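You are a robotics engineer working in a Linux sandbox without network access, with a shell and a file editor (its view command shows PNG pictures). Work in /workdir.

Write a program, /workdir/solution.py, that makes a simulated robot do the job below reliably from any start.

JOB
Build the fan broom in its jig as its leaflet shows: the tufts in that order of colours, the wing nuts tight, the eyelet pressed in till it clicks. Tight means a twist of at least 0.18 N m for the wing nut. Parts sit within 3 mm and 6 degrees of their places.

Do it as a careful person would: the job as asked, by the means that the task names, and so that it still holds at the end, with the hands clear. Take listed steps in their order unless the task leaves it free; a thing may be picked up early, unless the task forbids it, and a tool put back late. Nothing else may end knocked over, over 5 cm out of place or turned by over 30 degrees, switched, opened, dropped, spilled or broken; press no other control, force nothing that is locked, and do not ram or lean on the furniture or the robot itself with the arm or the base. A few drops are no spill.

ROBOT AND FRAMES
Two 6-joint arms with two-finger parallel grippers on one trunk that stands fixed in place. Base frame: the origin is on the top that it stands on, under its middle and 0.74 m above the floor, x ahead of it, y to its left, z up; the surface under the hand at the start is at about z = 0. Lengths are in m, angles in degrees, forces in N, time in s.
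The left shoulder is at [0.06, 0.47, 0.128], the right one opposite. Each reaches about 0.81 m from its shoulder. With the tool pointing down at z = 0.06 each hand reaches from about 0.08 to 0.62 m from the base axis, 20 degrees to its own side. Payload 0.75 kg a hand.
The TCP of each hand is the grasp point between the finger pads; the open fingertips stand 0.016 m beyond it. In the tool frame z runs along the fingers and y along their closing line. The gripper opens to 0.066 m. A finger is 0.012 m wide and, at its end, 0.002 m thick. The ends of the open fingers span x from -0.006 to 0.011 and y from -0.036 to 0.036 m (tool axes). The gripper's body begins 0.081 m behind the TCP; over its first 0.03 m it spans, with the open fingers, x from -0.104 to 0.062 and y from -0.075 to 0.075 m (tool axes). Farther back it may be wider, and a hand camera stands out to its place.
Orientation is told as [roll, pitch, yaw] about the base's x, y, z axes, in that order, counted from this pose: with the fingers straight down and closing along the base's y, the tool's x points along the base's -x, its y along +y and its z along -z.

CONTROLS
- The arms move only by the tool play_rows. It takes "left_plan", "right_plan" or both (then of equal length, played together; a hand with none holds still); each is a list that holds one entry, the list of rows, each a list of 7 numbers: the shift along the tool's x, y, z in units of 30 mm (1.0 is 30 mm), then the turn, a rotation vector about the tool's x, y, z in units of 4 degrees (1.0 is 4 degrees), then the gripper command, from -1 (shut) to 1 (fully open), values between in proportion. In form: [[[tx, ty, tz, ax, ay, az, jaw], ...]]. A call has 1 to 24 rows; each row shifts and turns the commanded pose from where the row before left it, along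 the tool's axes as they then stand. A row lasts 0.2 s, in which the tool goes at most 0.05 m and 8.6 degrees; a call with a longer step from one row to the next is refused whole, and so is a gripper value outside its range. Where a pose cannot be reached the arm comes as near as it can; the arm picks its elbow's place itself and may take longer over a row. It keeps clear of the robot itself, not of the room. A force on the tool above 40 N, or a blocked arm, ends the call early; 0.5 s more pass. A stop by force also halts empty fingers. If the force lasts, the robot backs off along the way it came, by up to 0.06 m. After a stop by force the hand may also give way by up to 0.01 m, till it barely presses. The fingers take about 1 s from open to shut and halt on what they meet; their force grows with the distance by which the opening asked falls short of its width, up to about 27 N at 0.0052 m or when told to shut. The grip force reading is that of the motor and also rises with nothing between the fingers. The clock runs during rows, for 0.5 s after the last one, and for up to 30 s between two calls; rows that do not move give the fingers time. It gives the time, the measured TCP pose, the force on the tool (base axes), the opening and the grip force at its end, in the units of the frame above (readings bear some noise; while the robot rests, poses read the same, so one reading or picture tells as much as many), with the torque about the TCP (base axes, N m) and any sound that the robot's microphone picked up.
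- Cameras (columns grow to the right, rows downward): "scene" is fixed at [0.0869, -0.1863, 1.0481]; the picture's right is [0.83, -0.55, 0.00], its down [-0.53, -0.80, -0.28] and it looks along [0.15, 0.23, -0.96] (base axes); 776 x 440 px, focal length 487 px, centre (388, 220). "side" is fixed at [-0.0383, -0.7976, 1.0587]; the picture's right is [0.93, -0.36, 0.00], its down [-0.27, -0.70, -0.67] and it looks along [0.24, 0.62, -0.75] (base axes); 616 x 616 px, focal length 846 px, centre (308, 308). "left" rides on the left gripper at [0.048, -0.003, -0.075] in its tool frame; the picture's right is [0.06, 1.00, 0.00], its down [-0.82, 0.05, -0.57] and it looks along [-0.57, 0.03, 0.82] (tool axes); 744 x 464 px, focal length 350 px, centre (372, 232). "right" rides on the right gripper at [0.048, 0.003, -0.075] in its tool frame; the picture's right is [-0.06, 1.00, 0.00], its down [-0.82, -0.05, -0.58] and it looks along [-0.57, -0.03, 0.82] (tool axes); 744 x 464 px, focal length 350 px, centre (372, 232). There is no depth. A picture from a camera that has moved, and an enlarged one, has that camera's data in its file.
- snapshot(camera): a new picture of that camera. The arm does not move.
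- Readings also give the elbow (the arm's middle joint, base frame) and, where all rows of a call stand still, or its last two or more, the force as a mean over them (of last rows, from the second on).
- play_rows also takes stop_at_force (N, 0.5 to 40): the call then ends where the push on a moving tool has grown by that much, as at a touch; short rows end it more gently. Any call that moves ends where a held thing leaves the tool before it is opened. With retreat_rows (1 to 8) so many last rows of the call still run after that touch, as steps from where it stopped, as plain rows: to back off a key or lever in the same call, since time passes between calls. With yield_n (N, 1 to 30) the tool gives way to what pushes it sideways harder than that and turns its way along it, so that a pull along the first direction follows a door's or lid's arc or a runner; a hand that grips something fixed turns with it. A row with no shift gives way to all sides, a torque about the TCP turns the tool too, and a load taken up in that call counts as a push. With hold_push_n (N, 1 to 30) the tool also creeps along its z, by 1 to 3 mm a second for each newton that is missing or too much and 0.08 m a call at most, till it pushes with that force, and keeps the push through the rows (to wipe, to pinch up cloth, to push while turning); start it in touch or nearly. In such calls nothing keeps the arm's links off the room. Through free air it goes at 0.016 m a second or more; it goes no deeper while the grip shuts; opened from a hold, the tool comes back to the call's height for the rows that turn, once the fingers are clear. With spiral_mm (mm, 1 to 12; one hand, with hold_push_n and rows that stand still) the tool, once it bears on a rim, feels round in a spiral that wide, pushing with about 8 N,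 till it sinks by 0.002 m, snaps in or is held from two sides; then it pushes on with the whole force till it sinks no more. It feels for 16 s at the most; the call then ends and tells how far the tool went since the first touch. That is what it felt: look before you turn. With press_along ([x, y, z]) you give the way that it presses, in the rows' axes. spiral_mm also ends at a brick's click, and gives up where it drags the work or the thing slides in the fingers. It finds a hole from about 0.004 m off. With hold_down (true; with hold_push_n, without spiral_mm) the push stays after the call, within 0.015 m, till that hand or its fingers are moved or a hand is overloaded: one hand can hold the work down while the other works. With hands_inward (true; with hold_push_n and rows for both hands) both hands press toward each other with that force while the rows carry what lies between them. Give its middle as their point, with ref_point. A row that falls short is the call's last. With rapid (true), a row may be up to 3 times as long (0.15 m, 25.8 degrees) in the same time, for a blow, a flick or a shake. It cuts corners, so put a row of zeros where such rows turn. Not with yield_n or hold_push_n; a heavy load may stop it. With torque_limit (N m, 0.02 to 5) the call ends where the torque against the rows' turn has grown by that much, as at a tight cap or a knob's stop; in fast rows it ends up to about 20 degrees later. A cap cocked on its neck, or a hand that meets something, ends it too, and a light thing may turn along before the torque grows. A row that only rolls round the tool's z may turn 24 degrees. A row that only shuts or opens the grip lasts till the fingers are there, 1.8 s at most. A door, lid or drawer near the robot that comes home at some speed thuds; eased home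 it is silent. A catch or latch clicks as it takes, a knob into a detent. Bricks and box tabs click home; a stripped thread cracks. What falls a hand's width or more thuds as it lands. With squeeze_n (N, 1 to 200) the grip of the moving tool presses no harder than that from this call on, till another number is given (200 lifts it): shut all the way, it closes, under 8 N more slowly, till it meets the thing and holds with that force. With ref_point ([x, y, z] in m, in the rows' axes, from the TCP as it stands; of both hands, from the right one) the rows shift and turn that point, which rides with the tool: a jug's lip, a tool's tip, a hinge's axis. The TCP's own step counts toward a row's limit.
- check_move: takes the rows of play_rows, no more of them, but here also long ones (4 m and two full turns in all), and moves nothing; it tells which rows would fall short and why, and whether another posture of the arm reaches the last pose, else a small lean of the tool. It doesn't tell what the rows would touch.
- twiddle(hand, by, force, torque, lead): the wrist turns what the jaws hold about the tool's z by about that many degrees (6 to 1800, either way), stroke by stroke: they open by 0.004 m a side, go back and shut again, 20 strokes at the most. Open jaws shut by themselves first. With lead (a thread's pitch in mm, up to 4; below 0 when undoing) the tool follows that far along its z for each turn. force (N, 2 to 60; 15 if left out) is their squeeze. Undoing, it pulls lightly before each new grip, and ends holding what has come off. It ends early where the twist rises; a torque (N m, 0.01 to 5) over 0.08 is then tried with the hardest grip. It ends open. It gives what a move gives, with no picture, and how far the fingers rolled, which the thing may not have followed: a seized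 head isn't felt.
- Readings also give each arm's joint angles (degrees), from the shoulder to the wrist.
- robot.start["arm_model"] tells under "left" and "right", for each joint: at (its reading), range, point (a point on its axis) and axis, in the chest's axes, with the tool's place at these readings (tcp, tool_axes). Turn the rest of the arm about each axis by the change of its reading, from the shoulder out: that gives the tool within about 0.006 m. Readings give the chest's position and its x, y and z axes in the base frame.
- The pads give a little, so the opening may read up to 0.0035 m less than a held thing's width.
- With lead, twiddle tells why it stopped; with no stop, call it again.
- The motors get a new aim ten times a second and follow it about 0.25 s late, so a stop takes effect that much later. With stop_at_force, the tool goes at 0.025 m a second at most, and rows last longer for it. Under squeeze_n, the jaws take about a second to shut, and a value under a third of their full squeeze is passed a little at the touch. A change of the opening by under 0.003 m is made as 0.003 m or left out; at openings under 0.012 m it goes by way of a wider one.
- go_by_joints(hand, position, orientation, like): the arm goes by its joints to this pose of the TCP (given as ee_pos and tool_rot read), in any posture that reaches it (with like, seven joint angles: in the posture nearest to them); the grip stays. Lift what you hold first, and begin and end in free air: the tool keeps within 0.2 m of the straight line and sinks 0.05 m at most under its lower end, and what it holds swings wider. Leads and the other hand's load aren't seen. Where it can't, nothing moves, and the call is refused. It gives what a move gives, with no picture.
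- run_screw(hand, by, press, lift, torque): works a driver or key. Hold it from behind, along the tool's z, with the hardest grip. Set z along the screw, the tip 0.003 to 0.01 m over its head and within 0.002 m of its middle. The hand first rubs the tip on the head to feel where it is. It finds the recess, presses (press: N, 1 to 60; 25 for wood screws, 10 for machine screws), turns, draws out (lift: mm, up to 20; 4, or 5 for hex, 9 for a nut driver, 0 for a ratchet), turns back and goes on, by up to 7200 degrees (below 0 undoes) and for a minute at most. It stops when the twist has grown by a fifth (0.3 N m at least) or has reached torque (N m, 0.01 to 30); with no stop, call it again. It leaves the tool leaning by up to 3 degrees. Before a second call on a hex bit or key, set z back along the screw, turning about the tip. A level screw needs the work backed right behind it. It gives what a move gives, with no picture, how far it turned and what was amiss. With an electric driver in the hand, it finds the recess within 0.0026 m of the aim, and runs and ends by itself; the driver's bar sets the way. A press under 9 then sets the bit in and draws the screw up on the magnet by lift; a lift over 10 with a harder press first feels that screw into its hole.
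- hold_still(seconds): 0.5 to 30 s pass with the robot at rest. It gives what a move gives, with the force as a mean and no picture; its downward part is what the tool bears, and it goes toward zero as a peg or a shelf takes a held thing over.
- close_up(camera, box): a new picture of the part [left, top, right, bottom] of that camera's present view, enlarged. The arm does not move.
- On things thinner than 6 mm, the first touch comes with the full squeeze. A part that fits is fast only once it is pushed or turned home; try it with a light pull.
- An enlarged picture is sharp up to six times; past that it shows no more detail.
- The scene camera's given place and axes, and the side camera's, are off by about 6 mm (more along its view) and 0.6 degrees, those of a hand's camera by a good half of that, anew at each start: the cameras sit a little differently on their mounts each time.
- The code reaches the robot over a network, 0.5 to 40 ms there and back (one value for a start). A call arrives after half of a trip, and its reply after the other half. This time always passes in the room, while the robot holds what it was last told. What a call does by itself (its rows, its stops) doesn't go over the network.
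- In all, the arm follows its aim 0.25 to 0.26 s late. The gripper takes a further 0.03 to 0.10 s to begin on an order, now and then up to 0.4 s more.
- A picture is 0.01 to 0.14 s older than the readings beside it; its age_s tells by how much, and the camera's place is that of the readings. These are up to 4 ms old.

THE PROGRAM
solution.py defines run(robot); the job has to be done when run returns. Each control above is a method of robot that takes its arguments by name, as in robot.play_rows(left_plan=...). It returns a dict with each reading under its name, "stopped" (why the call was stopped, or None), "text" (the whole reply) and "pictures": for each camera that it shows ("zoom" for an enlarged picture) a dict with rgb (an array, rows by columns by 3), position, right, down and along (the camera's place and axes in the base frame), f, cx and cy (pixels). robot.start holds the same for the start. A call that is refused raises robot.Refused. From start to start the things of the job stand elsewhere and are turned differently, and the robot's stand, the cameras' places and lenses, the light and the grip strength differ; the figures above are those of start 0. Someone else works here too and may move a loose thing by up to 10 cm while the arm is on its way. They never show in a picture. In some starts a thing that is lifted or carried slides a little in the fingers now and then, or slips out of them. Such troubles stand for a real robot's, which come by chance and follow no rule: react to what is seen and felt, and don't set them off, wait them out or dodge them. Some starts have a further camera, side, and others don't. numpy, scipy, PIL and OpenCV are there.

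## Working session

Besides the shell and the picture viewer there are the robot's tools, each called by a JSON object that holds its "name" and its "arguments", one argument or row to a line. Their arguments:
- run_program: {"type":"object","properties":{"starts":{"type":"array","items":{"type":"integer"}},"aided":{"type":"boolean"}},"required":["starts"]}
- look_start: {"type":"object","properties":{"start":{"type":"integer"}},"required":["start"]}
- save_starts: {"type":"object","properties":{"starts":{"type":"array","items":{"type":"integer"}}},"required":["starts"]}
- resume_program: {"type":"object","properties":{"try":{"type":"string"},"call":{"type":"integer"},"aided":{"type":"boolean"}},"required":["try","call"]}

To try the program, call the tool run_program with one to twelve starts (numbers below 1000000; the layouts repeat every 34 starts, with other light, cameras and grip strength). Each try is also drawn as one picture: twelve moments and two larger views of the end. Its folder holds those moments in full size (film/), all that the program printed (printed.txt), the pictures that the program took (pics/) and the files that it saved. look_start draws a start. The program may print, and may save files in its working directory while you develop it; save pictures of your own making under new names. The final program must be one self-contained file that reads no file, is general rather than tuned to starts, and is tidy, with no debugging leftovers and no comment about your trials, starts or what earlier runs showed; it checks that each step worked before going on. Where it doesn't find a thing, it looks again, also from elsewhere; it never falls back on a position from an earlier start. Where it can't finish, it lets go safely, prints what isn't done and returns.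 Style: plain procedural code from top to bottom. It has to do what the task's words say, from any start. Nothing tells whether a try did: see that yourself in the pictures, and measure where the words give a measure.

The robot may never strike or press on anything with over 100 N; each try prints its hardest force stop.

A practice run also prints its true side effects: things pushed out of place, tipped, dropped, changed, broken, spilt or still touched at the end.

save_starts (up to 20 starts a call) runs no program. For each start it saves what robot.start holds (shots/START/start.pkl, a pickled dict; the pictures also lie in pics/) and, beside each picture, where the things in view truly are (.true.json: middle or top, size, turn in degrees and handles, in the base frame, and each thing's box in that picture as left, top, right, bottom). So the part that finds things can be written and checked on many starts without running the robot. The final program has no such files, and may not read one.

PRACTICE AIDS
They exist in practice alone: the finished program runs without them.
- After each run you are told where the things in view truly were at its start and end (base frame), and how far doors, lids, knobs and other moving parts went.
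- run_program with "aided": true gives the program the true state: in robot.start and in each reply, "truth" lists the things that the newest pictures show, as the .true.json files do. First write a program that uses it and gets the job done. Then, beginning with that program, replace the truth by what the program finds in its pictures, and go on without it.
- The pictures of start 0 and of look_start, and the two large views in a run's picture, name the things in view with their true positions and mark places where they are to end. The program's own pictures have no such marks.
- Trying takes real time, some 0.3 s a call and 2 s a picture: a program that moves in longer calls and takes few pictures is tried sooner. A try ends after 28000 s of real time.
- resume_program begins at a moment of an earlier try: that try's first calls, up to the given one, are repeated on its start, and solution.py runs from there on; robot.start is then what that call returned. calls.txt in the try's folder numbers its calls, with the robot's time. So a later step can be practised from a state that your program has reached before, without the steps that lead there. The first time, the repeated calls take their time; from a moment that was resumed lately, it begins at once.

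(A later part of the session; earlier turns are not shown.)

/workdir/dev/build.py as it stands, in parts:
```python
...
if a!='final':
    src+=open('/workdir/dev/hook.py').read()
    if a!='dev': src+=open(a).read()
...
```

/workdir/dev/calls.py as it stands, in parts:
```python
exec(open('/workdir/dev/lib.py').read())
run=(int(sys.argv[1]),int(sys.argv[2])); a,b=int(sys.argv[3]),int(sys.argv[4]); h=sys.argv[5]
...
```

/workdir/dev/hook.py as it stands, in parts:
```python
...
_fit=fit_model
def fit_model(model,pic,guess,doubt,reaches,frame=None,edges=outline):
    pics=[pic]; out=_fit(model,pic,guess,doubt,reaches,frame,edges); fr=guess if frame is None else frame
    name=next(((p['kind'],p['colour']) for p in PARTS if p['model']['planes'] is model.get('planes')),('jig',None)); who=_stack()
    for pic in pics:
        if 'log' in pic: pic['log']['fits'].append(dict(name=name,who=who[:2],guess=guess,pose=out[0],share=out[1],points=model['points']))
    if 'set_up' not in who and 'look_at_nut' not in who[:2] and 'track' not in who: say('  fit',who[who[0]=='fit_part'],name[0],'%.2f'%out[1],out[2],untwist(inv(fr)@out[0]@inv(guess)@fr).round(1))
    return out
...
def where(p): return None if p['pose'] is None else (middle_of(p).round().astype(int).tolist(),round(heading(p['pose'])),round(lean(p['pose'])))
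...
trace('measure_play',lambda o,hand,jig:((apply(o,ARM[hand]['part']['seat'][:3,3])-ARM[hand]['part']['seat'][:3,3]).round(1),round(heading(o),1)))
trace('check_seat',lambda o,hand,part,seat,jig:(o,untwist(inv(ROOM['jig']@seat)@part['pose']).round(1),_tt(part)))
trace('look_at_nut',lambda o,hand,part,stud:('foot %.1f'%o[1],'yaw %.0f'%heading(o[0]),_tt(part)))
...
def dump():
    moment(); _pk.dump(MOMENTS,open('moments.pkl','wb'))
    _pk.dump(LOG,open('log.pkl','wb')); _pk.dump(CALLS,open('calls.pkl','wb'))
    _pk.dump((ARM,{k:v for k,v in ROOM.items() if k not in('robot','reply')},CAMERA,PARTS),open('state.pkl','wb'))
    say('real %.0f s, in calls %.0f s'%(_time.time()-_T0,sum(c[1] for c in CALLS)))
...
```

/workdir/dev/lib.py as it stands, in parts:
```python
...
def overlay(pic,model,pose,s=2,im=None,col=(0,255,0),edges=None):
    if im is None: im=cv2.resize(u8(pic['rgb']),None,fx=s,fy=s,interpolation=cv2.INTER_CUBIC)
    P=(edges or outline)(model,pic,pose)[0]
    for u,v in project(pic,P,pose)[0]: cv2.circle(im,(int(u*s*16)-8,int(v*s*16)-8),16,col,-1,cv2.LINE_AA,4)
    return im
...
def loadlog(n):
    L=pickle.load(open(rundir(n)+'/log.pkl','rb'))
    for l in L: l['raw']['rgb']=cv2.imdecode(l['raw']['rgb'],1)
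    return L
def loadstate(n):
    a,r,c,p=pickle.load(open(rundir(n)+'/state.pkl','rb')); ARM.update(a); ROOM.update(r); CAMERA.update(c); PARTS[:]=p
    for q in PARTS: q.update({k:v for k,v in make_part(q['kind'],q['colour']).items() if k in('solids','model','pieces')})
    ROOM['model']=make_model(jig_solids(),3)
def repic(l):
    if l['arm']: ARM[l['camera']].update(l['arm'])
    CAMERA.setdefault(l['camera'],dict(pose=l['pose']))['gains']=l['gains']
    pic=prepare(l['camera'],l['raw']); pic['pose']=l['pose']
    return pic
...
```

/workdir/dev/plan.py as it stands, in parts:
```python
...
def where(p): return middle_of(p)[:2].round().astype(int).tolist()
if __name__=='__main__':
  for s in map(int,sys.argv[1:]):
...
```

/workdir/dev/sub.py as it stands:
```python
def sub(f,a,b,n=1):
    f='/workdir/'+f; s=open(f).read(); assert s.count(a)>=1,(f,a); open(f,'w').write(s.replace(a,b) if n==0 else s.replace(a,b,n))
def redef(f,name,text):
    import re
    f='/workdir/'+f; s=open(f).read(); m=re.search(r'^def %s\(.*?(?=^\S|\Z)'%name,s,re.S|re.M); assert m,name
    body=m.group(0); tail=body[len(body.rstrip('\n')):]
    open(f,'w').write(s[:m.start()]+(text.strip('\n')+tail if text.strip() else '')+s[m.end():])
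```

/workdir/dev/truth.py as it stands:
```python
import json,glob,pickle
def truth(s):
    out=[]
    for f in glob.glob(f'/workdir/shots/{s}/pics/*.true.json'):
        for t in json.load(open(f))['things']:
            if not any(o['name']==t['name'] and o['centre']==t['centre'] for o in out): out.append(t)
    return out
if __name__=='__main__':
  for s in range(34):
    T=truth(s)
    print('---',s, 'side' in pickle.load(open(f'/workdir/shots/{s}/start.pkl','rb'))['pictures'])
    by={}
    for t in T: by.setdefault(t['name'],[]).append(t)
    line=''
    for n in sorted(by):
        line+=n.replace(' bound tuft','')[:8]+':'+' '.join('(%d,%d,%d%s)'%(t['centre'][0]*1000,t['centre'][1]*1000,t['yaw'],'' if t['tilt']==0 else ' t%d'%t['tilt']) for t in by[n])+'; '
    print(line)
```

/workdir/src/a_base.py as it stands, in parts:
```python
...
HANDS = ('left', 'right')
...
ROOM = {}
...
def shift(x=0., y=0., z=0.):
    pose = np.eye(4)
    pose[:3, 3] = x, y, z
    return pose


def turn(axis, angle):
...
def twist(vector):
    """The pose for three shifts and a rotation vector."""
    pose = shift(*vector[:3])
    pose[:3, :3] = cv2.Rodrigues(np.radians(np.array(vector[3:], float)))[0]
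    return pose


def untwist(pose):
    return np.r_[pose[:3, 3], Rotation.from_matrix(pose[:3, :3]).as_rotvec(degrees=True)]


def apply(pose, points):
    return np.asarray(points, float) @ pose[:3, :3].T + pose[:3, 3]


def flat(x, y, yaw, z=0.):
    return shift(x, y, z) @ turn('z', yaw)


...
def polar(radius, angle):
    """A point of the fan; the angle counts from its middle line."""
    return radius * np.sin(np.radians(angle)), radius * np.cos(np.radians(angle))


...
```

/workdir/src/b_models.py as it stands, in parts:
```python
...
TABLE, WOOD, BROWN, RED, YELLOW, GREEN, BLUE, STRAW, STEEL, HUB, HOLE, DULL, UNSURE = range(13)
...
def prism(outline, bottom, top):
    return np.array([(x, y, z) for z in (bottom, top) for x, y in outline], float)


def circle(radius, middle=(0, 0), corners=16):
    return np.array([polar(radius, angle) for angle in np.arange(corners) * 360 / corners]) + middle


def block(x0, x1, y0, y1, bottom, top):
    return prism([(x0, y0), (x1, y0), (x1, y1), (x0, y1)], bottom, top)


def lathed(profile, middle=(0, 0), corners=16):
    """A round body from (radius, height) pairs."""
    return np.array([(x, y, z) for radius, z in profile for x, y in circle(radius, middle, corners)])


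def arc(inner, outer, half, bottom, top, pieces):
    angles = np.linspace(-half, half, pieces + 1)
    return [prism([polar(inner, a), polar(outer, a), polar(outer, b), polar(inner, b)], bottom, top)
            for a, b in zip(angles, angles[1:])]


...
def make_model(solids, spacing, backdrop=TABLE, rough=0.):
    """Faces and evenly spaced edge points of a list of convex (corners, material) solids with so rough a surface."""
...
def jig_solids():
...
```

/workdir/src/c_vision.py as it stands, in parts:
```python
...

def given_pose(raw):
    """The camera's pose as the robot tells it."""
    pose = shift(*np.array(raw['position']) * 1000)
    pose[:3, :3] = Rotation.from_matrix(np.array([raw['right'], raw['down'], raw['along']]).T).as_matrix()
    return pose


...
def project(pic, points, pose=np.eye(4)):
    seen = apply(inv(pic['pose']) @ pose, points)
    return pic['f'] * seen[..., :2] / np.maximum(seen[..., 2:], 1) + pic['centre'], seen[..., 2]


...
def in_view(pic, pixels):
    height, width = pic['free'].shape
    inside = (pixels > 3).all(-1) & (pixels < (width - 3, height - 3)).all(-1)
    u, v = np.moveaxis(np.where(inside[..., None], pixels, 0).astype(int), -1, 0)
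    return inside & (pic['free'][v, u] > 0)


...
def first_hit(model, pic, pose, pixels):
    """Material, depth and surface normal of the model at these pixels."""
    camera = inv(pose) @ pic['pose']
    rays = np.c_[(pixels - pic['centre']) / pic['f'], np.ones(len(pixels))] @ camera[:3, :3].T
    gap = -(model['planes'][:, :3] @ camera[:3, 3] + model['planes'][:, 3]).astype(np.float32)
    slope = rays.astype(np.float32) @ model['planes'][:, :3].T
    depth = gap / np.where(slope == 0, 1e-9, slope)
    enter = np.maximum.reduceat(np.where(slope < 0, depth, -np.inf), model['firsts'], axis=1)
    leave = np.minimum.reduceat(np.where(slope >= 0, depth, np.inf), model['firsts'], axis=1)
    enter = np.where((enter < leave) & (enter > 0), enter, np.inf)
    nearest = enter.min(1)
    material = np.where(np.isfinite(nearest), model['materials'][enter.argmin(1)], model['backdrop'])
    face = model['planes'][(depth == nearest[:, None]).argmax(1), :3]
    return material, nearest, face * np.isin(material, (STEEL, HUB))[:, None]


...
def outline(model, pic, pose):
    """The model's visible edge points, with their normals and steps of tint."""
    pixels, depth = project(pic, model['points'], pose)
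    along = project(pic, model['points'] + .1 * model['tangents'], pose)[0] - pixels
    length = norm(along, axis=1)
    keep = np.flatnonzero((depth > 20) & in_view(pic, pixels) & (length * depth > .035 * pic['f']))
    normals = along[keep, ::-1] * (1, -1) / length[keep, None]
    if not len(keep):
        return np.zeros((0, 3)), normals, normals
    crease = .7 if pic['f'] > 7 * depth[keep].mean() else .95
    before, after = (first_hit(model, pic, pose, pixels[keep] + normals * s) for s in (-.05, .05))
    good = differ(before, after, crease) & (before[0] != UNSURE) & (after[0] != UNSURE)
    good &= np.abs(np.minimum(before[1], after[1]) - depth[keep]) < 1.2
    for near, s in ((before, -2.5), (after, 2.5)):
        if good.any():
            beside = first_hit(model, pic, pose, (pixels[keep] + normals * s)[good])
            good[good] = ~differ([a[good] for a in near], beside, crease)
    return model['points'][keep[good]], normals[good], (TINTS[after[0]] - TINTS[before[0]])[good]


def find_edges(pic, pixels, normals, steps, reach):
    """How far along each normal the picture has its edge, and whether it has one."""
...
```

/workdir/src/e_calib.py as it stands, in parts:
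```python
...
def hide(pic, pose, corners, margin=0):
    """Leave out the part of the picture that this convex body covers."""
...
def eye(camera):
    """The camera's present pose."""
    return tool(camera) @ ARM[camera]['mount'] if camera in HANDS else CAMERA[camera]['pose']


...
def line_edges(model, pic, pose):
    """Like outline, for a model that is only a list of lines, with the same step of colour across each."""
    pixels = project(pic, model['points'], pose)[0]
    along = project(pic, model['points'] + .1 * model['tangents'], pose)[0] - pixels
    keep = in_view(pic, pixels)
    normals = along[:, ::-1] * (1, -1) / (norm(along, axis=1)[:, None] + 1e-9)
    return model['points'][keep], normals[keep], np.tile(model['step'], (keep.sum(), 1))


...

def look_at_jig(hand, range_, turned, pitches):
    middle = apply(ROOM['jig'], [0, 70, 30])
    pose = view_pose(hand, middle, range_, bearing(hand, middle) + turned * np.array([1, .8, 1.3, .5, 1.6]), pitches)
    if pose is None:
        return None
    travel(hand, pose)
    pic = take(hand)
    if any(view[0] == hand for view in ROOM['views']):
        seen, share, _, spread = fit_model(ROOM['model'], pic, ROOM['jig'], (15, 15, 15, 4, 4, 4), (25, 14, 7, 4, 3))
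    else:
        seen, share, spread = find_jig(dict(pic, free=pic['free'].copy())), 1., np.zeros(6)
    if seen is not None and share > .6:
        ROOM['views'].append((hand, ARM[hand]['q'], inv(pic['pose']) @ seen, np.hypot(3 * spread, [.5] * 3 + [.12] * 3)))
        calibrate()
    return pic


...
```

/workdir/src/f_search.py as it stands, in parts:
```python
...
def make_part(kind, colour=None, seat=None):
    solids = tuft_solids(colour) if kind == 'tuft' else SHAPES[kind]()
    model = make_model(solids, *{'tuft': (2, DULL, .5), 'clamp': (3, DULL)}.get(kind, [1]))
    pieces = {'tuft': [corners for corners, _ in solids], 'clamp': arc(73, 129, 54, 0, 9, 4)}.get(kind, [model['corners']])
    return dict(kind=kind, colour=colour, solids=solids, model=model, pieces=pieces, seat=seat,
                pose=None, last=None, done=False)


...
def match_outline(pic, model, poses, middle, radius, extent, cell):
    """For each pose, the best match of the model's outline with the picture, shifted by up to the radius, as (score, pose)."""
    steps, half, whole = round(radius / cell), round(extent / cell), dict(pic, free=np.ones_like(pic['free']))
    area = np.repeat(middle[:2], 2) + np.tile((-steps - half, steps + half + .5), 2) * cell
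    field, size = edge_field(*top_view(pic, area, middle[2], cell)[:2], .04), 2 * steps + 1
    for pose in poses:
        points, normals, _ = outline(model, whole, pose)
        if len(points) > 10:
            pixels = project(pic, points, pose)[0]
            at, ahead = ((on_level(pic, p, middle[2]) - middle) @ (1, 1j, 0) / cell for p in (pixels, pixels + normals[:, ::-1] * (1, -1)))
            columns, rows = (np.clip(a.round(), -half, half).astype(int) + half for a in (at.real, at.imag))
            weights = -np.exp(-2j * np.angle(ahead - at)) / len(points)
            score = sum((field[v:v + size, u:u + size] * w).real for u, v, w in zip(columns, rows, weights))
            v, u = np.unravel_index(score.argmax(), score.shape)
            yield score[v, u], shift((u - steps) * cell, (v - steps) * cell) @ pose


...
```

View /workdir/viz/show.png

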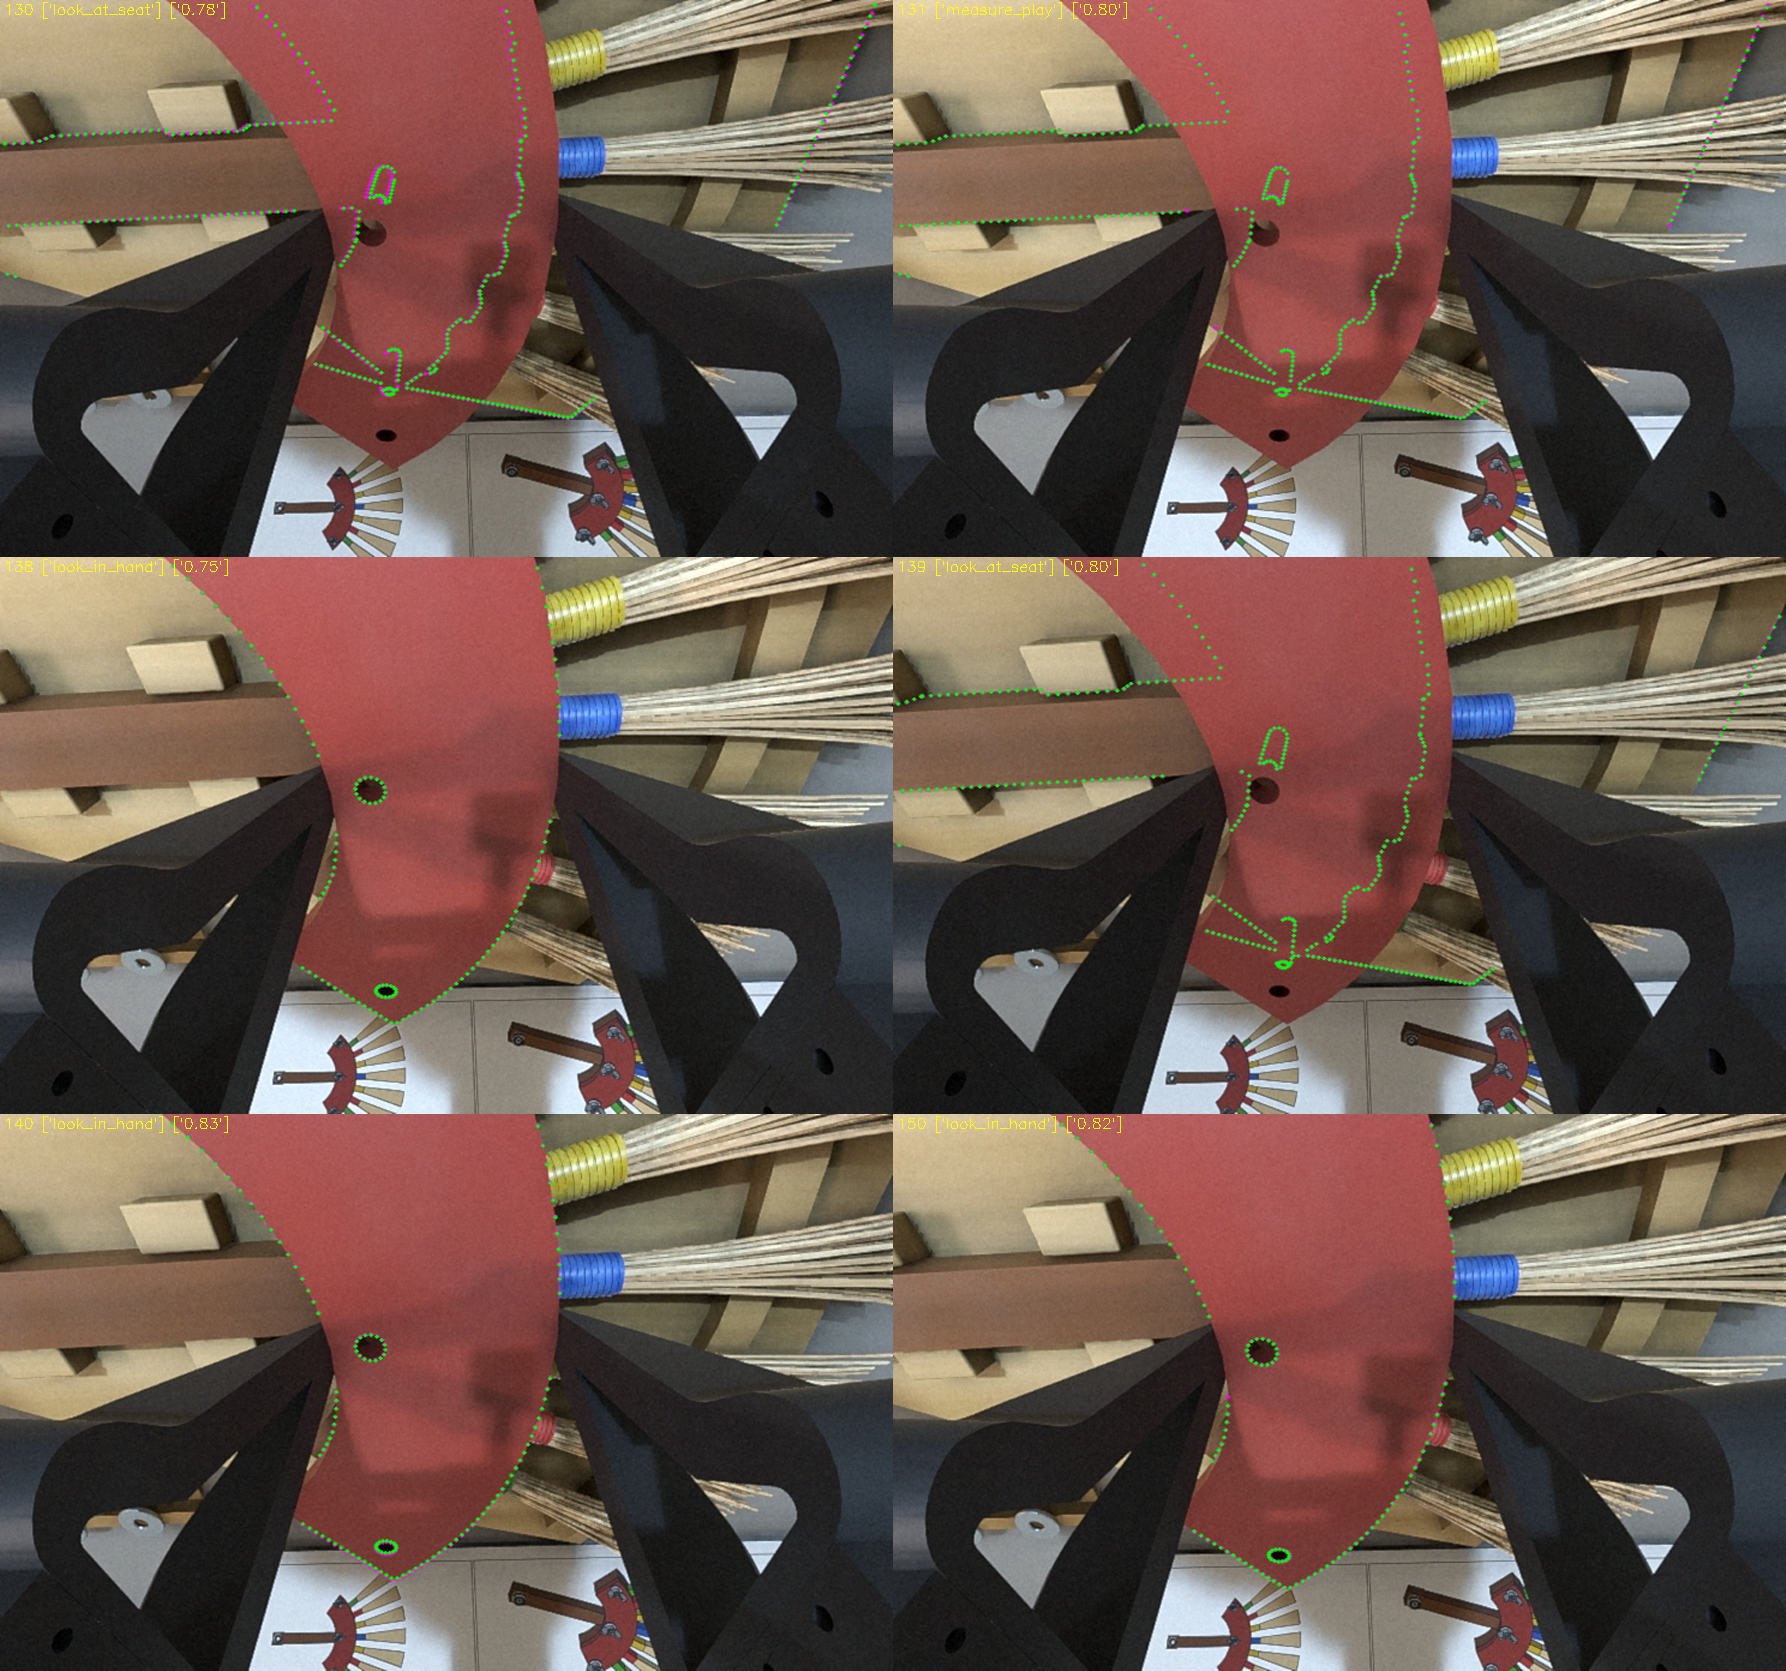

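```bash
cd /workdir; cp -r src /tmp/src_ctx_a; cd dev; grep -n "outline(\|fit_model(\|line_edges" ../src/*.py hook.py lib.py show.py ev_*.py | cut -c1-200; python3 - <<'EOF'
from sub import *
sub('src/c_vision.py',"face * np.isin(material, (STEEL, HUB))[:, None]","face * np.isin(material, CREASED)[:, None]")
sub('src/c_vision.py','def given_pose(raw):','CREASED = (STEEL, HUB, WOOD, BROWN)\n\n\ndef given_pose(raw):')
EOF
cd ..; dev/py <<'EOF'
run=(30,11); loadstate(run); L=loadlog(run); ims=[]
for i in (139,37,49,125):
    l=L[i]; pic=repic(l); f=l['fits'][0]; print(l['stack'][:3])
    m=make_model(jig_solids(),3)
    pose,share,count,sp=fit_model(m,pic,f['pose'],(3,3,2,.5,.5,.5),(8,4,3),f['pose']@shift(0,83,33))
    print(share,count,sp,untwist(inv(f['pose'])@pose))
    ims.append(overlay(pic,m,pose,1.3) if 0 else cv2.resize(overlay(pic,m,pose,2),None,fx=.65,fy=.65,interpolation=cv2.INTER_AREA))
cv2.imwrite('/workdir/viz/a.png',np.vstack([np.hstack(ims[:2]),np.hstack(ims[2:])])[...,::-1])
EOF
```

```text
../src/c_vision.py:79:def outline(model, pic, pose):
../src/c_vision.py:121:def fit_model(model, pic, guess, doubt, reaches, frame=None, edges=outline):
../src/e_calib.py:53:def line_edges(model, pic, pose):
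../src/e_calib.py:76:    pose, share = fit_model(line_model(lines, 16, (0, 0, -.6)), pic, pic['tool'], (4, 4, 5, .4, .4, .4),
../src/e_calib.py:77:                            (40, 25, 12, 6, 3), edges=line_edges)[:2]
../src/e_calib.py:121:    pose, share, count, _ = fit_model(ROOM['model'], pic, guess, doubt, reaches)
../src/e_calib.py:149:        seen, share, _, spread = fit_model(ROOM['model'], pic, ROOM['jig'], (15, 15, 15, 4, 4, 4), (25, 14, 7, 4, 3))
../src/f_search.py:69:def match_outline(pic, model, poses, middle, radius, extent, cell):
../src/f_search.py:75:        points, normals, _ = outline(model, whole, pose)
../src/f_search.py:92:        for score, pose in match_outline(pic, part['model'], poses, middle, radius, 28, 1):
../src/f_search.py:136:    pose, share, count, _ = fit_model(part['model'], pic, guess, (doubt, doubt, height, tilt, tilt, 2 * doubt), reaches,
../src/h_handle.py:93:    expected, best = max(len(outline(part['model'], pic, known)[0]), 25), (.3, known)
../src/h_handle.py:96:        pose, share, count, _ = fit_model(part['model'], pic, guess, (3, .5, 1.5, 1.5, 6, 2), reaches, pinch)
../src/h_handle.py:163:    pose, share = fit_model(ROOM['model'], pic, guess, (3, 3, 2, .5, .5, .5), (14, 8, 4, 3), guess @ shift(*seat[:3, 3]))[:2]
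../src/h_handle.py:178:    pose, share, count, _ = fit_model(marks, pic, jig, (1.5, 1.5, .3, .05, .05, .05 if part['kind'] in METAL else .7),
hook.py:33:def fit_model(model,pic,guess,doubt,reaches,frame=None,edges=outline):
ev_track.py:6:def fit_model(*a,**k):
['take', 'look_at_seat', 'line_up']
0.311336717428088 184 [0.09 0.12 0.1  0.07 0.07 0.06] [ 0.14 -1.21 -0.51  0.36  0.07  0.26]
['take', 'take_close', 'close_look']
0.08870967741935484 11 [0.19 0.2  0.65 0.33 0.49 0.48] [0.01 0.51 0.61 0.24 0.05 0.12]
['take', 'take_close', 'close_look']
0.09917355371900827 12 [0.16 0.18 0.26 0.19 0.42 0.27] [ 0.42  0.03  0.15  0.01 -0.14  0.18]
['take', 'take_close', 'close_look']
0.15281501340482573 57 [0.06 0.1  0.16 0.22 0.2  0.1 ] [ 0.03  0.54 -0.18  0.47 -0.06  0.09]
```

View /workdir/viz/a.png

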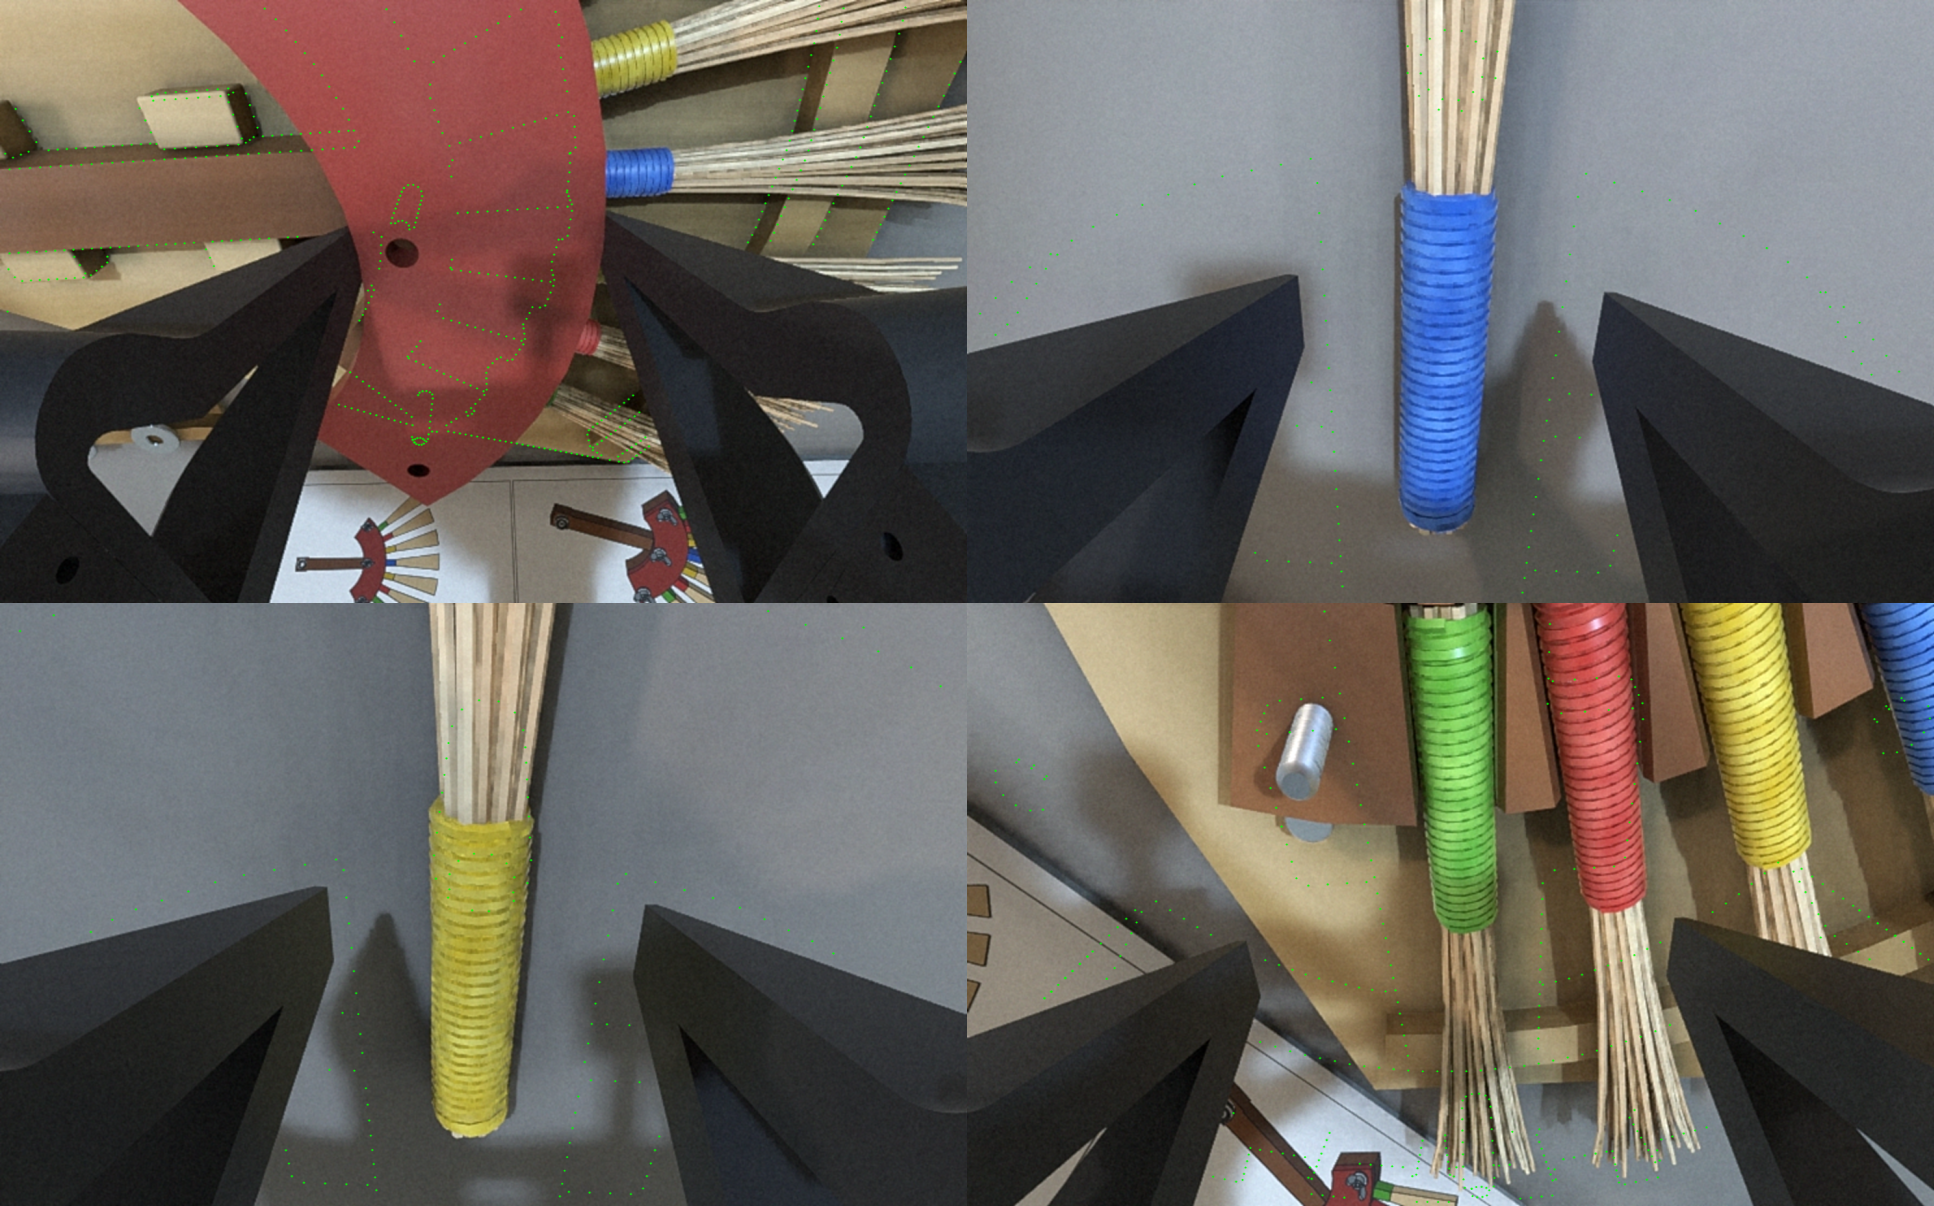

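```bash
cd /workdir/dev; python3 - <<'EOF'
from sub import *
f='src/c_vision.py'
sub(f,'''"""The model's visible edge points, with their normals and steps of tint."""''','''"""The numbers of the model's visible edge points, with their normals and steps of tint."""''')
sub(f,"return np.zeros((0, 3)), normals, normals","return keep, normals, normals")
sub(f,"return model['points'][keep[good]], normals[good]","return keep[good], normals[good]")
redef(f,'fit_model','''
def fit_model(model, pic, guess, doubt, reaches, frame=None, edges=outline, play=()):
    """Move the model onto the picture's edges, held to the guess by its doubt along and about the frame's axes.

    With a play (x, y, yaw) and three more doubts, the model's loose points may also move on the level by themselves.
    Gives the pose, the share of the outline that fits, the number of fitting points, the spread left and the play.
    """
    frame = guess if frame is None else frame
    start, doubt, rest = np.r_[np.zeros(6), play], np.array(doubt, float), inv(frame) @ guess
    move, grain = start, max(1., model['rough'] * pic['f'] / norm(pic['pose'][:3, 3] - frame[:3, 3]))
    for reach in (max(3, int(reach / grain)) for reach in reaches):
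        shown, normals, steps = edges(model, pic, frame @ twist(move[:6]) @ rest)

        def placed(vector):
            points = model['points'][shown]
            if len(play):
                points = np.where(model['loose'][shown, None], apply(flat(*vector[6:]), points), points)
            return project(pic, points, frame @ twist(vector[:6]) @ rest)[0]

        pixels = placed(move)
        offsets, found = find_edges(pic, pixels, normals * grain, steps, reach) if len(shown) else (0, np.zeros(0, bool))
        if found.sum() < 8:
            return guess, 0., 0, doubt, play

        def misfit(vector):
            return (((placed(vector) - pixels) * normals).sum(1) / grain - offsets)[found]

        for k in range(6):
            error = misfit(move)
            slopes = np.array([(misfit(move + e * 1e-3) - error) * 1e3 for e in np.eye(len(move))]).T
            scale = max(.5, reach / 2 * .6 ** k)
            weights = 1 / (1 + (error / scale) ** 2) / (2 * scale) ** 2
            stiffness = slopes.T @ (slopes * weights[:, None]) + np.diag(doubt ** -2)
            move = move - np.linalg.solve(stiffness, slopes.T @ (weights * error) + (move - start) / doubt ** 2)
    fitting = int((np.abs(misfit(move)) < 1).sum())
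    return frame @ twist(move[:6]) @ rest, fitting / len(shown), fitting, np.sqrt(np.diag(inv(stiffness))), move[6:]
''')
sub('src/e_calib.py',"keep = in_view(pic, pixels)\n    normals","keep = np.flatnonzero(in_view(pic, pixels))\n    normals")
sub('src/e_calib.py',"return model['points'][keep], normals[keep], np.tile(model['step'], (keep.sum(), 1))","return keep, normals[keep], np.tile(model['step'], (len(keep), 1))")
sub('src/e_calib.py',"pose, share, count, _ = fit_model(ROOM['model'], pic, guess, doubt, reaches)","pose, share, count = fit_model(ROOM['model'], pic, guess, doubt, reaches)[:3]")
sub('src/e_calib.py',"(25, 14, 7, 4, 3))\n","(25, 14, 7, 4, 3))[:4]\n")
sub('src/f_search.py',"""        points, normals, _ = outline(model, whole, pose)
        if len(points) > 10:
            pixels = project(pic, points, pose)[0]""","""        shown, normals, _ = outline(model, whole, pose)
        if len(shown) > 10:
            pixels = project(pic, model['points'][shown], pose)[0]""")
sub('src/f_search.py',"/ len(points)\n            score","/ len(shown)\n            score")
sub('src/f_search.py',"""    pose, share, count, _ = fit_model(part['model'], pic, guess, (doubt, doubt, height, tilt, tilt, 2 * doubt), reaches,
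                                      shift(*middle))""","""    doubts = doubt, doubt, height, tilt, tilt, 2 * doubt
    pose, share, count = fit_model(part['model'], pic, guess, doubts, reaches, shift(*middle))[:3]""")
sub('src/h_handle.py',"pose, share, count, _ = fit_model(part['model'], pic, guess, (3, .5, 1.5, 1.5, 6, 2), reaches, pinch)","pose, share, count = fit_model(part['model'], pic, guess, (3, .5, 1.5, 1.5, 6, 2), reaches, pinch)[:3]")
sub('dev/lib.py',"P=(edges or outline)(model,pic,pose)[0]","P=model['points'][(edges or outline)(model,pic,pose)[0]]")
sub('dev/hook.py',"def fit_model(model,pic,guess,doubt,reaches,frame=None,edges=outline):\n    pics=[pic]; out=_fit(model,pic,guess,doubt,reaches,frame,edges)","def fit_model(model,pic,guess,doubt,reaches,frame=None,edges=outline,play=()):\n    pics=[pic]; out=_fit(model,pic,guess,doubt,reaches,frame,edges,play)")
sub('dev/hook.py',"@inv(guess)@fr).round(1))","@inv(guess)@fr).round(1),*([out[4].round(1)] if len(play) else []))")
EOF
cat > jigba.py <<'EOF'
exec(open('/workdir/dev/lib.py').read())
P0=dict(bi=14,bo=27,bt=23.4,b10=10,b11=35,b20=-60,b21=-35,sx=15,s0=-110,s1=-100.5,st=23.4,fi=200,fo=215,ft=22,fh=43,px=102.5,py=89.1,pr=4.3,pt=24,
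 cx=70,cy=20,cr=4.3,ct=13,hh=13,hw=15,h0=-100,h1=-70,ht=30,ri=73,ro=130,top=33.7,half=54,floor=20,div=30.6,rs=95,slot=8,dr=129.7,
 x0=35,y0=-110,x1=125,y1=60,x2=163.25,y2=169.05,x3=64.7,y3=241.5,sr=112,sa=47.5,sm=83,stt=55,ey=-85,er=6.5)
if os.path.exists('/workdir/ck/jigp.pkl'): P=pickle.load(open('/workdir/ck/jigp.pkl','rb'))
else: P=dict(P0)
def solids(p):
    g=type('g',(),p)
    def sw(slot,side,radius): return apply(turn('z',-slot*12),[g.slot*side,np.sqrt(radius**2-g.slot**2),0])[:2]
    stock=arc(g.ri,g.rs,g.half,12,g.top,12)+arc(g.rs-1,g.ro,g.half,12,g.floor,12)+[block(-g.hh,g.hh,g.h1,76,12,g.ht),block(-g.hw,g.hw,g.h0,g.h1,12,g.ht)]
    stock+=[prism([sw(k,1,g.rs-1),sw(k,1,g.dr),sw(k+1,-1,g.dr),sw(k+1,-1,g.rs-1)],12,g.div) for k in range(-3,3)]
    pl=[(g.x0,g.y0),(g.x1,g.y1),(g.x2,g.y2),(g.x3,g.y3)]; pl+=[(-x,y) for x,y in pl[::-1]]
    wood=[prism(pl,0,12),block(-g.sx,g.sx,g.s0,g.s1,12,g.st)]+arc(g.fi,g.fo,g.fh,12,g.ft,10)
    studs=[lathed([(2.95,g.top),(2.95,g.stt-1.5),(2,g.stt)],s,12) for s in (polar(g.sr,g.sa),(0,g.sm),polar(g.sr,-g.sa))]; steel=[]
    for side in(-1,1):
        stock.append(prism([sw(3*side,side,g.rs-1),sw(3*side,side,g.ro-.8),polar(g.ro,45*side),polar(g.ro,g.half*side),polar(g.rs-1,g.half*side)],12,g.top))
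        wood+=[block(g.bi*side,g.bo*side,a,b,12,g.bt) for a,b in((g.b10,g.b11),(g.b20,g.b21))]
        steel+=[prism(circle(g.cr,(g.cx*side,g.cy),12),12,g.ct),prism(circle(g.pr,(g.px*side,g.py),12),12,g.pt)]
    beside=[block(121,129,-205,-35,0,12),block(113,137,-205,-35,0,3),block(20,60,-195,-155,0,22)]
    hole=[prism(circle(g.er,(0,g.ey),24),13,g.ht+.02)]
    G=(stock,BROWN,0),(studs,STEEL,0),(hole,HOLE,0),(wood,WOOD,1),(steel,STEEL,1),(beside,UNSURE,1)
    return [(s,m,l) for grp,m,l in G for s in grp]
def build(p):
    S=solids(p); m=make_model([s[:2] for s in S],3); A=[];B=[];T=[];Lo=[];base=0
    for corners,material,l in S:
        hull=ConvexHull(corners)
        for face,nb in enumerate(hull.neighbors if material!=UNSURE else []):
            for k,o in enumerate(nb):
                if o>face and hull.equations[face,:3]@hull.equations[o,:3]<.9999:
                    a,b=np.delete(hull.simplices[face],k); c=max(1,round(norm(corners[b]-corners[a])/3))
                    A+=[base+a]*c;B+=[base+b]*c;T+=[(i+.5)/c for i in range(c)];Lo+=[l]*c
        base+=len(corners)
    T=np.array(T)[:,None]; m['loose']=np.array(Lo,bool); D=[]
    for k in p:
        C=np.vstack([s[0] for s in solids(dict(p,**{k:p[k]+.01}))]); D.append((C[A]*(1-T)+C[B]*T-m['points'])/.01)
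    return m,np.array(D)
if __name__=='__main__':
    V=[]
    for s in (0,2,3,8,11):
        L=loadlog((30,s)); n=0
        for l in L:
            if l['camera'] in HANDS and l['fits'] and ('look_at_jig' in l['stack'] or ('look_at_seat' in l['stack'] and n<7)):
                f=l['fits'][-1]
                if f['share']>.6: V.append([repic(l),f['pose'],np.zeros(3)])
                if 'look_at_seat' in l['stack']:
                    n+=1
                    if 'check_seat' in l['stack'] or n>3: V.pop() if f['share']>.6 else 0
                    elif f['share']>.6:
                        for piece in make_part('tuft',BLUE)['pieces']: hide(V[-1][0],V[-1][0]['tool']@l['arm']['held'],piece,5)
    print(len(V))
    for it in range(3):
        m,D=build(P); H=np.eye(len(P)); g=np.array([P[k]-P0[k] for k in P])*1.; sh=[]
        for v in V:
            pic,pose,play=v; fr=pose@shift(0,83,33)
            pose,share,cnt,sp,play=fit_model(m,pic,pose,(3,3,2,.5,.5,.5,1,1,.5),(6,3),fr,play=play); v[1:]=pose,play; sh.append(share)
            shown,nr,st=outline(m,pic,pose); fr=pose@shift(0,83,33); rest=inv(fr)@pose
            def px(x,d=0):
                p=m['points'][shown]+d; p=np.where(m['loose'][shown,None],apply(flat(*(x[6:]+play)),p),p); return (project(pic,p,fr@twist(x[:6])@rest)[0])
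            p0=px(np.zeros(9)); off,found=find_edges(pic,p0,nr,st,4)
            Jp=np.array([((px(e*1e-3)-p0)*nr).sum(1)*1e3 for e in np.eye(9)]).T; Jd=np.array([((px(np.zeros(9),d[shown]*1e-3)-p0)*nr).sum(1)*1e3 for d in D]).T
            w=found/(1+(off/1.)**2)*.2
            A=Jp.T@(Jp*w[:,None])+np.diag([.01]*6+[.3,.3,1]); Bm=Jp.T@(Jd*w[:,None])
            H+=Jd.T@(Jd*w[:,None])-Bm.T@np.linalg.solve(A,Bm); g+=-Jd.T@(w*off)+Bm.T@np.linalg.solve(A,Jp.T@(w*off)-np.r_[np.zeros(6),np.array([.3,.3,1])*play])
        d=-np.linalg.solve(H,g); P={k:P[k]+x for k,x in zip(P,d)}; print('share',np.mean(sh).round(3),'play',np.mean([v[2] for v in V],0),np.std([v[2] for v in V],0))
    sd=np.sqrt(np.diag(inv(H)))
    print(', '.join('%s %.2f(%+.2f~%.2f)'%(k,P[k],P[k]-P0[k],s) for k,s in zip(P,sd)))
    pickle.dump(P,open('/workdir/ck/jigp.pkl','wb'))
EOF
time OMP_NUM_THREADS=1 python3 jigba.py
```

```text
51
share 0.757 play [ 0.06 -0.36  0.04] [0.25 0.18 0.11]
share 0.879 play [-0.   -0.17  0.03] [0.14 0.19 0.08]
share 0.889 play [-0.06 -0.16  0.02] [0.1  0.19 0.06]
bi 13.95(-0.05~0.10), bo 27.71(+0.71~0.07), bt 23.49(+0.09~0.10), b10 9.80(-0.20~0.18), b11 34.44(-0.56~0.17), b20 -60.10(-0.10~0.25), b21 -35.57(-0.57~0.20), sx 14.73(-0.27~0.33), s0 -110.07(-0.07~0.60), s1 -100.50(+0.00~1.00), st 23.35(-0.05~0.64), fi 200.07(+0.07~0.33), fo 215.26(+0.26~0.36), ft 20.38(-1.62~0.07), fh 43.08(+0.08~0.04), px 102.60(+0.10~0.24), py 88.81(-0.29~0.24), pr 4.45(+0.15~0.13), pt 23.98(-0.02~0.38), cx 70.03(+0.03~0.18), cy 19.75(-0.25~0.21), cr 4.39(+0.09~0.12), ct 12.85(-0.15~0.38), hh 13.03(+0.03~0.04), hw 15.03(+0.03~0.10), h0 -100.53(-0.53~0.30), h1 -70.45(-0.45~0.32), ht 29.66(-0.34~0.18), ri 72.55(-0.45~0.13), ro 129.79(-0.21~0.23), top 33.22(-0.48~0.16), half 54.34(+0.34~0.04), floor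 19.64(-0.36~0.21), div 31.70(+1.10~0.19), rs 93.92(-1.08~0.17), slot 8.41(+0.41~0.04), dr 128.90(-0.80~0.23), x0 35.00(-0.00~0.14), y0 -110.04(-0.04~0.33), x1 125.18(+0.18~0.31), y1 59.76(-0.24~0.55), x2 163.61(+0.36~0.28), y2 169.01(-0.04~0.31), x3 64.78(+0.08~0.22), y3 241.75(+0.25~0.41), sr 111.82(-0.18~0.20), sa 47.80(+0.30~0.04), sm 82.46(-0.54~0.17), stt 54.27(-0.73~0.17), ey -85.57(-0.57~0.26), er 6.52(+0.02~0.09)
real	1m11.760s
user	1m4.640s
sys	0m4.652s
```

```bash
cd /workdir/dev; python3 - <<'EOF'
from sub import *
sub('dev/jigba.py',"H=np.eye(len(P)); g=np.array([P[k]-P0[k] for k in P])*1.;","W=np.array([1e4 if k in('h0','h1','ey','ht','stt','sm') else .5 for k in P]); H=np.diag(W); g=np.array([P[k]-P0[k] for k in P])*W;")
EOF
time OMP_NUM_THREADS=1 python3 jigba.py; python3 -c "
from truth import truth
print([t for t in truth(0) if 'stock' in t['name'] or 'jig' in t['name']])"
```

```text
51
share 0.889 play [-0.09 -0.14  0.02] [0.11 0.16 0.04]
share 0.886 play [-0.07 -0.03  0.01] [0.1  0.11 0.05]
share 0.884 play [-0.08 -0.01  0.01] [0.11 0.11 0.04]
bi 13.96(-0.04~0.10), bo 27.83(+0.83~0.05), bt 23.49(+0.09~0.10), b10 9.76(-0.24~0.19), b11 34.47(-0.53~0.18), b20 -60.26(-0.26~0.23), b21 -35.70(-0.70~0.19), sx 14.72(-0.28~0.34), s0 -110.19(-0.19~0.72), s1 -100.50(+0.00~1.41), st 23.33(-0.07~0.78), fi 200.79(+0.79~0.24), fo 216.06(+1.06~0.26), ft 20.38(-1.62~0.07), fh 43.11(+0.11~0.04), px 102.91(+0.41~0.21), py 88.99(-0.11~0.23), pr 4.47(+0.17~0.13), pt 24.17(+0.17~0.41), cx 70.23(+0.23~0.16), cy 19.79(-0.21~0.22), cr 4.42(+0.12~0.12), ct 12.85(-0.15~0.40), hh 13.04(+0.04~0.03), hw 15.02(+0.02~0.09), h0 -100.00(-0.00~0.01), h1 -70.00(-0.00~0.01), ht 30.00(+0.00~0.01), ri 72.88(-0.12~0.07), ro 130.24(+0.24~0.12), top 33.53(-0.17~0.10), half 54.24(+0.24~0.03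), floor 20.02(+0.02~0.18), div 31.99(+1.39~0.15), rs 94.29(-0.71~0.10), slot 8.49(+0.49~0.04), dr 129.39(-0.31~0.13), x0 35.09(+0.09~0.13), y0 -110.12(-0.12~0.24), x1 125.57(+0.57~0.29), y1 59.77(-0.23~0.61), x2 164.27(+1.02~0.20), y2 169.59(+0.54~0.25), x3 65.10(+0.40~0.21), y3 242.70(+1.20~0.31), sr 112.13(+0.13~0.11), sa 47.71(+0.21~0.04), sm 83.00(-0.00~0.01), stt 55.00(-0.00~0.01), ey -85.00(-0.00~0.01), er 6.50(+0.00~0.09)
[{'name': 'broom stock', 'centre': [0.335, -0.025, 0.033], 'size': [0.23, 0.21, 0.043], 'yaw': -90.0, 'tilt': 0, 'foot_top_z': [0.012, 0.055], 'box': [281, 285, 398, 398]}]
real	1m10.488s
user	1m5.443s
sys	0m3.639s
```

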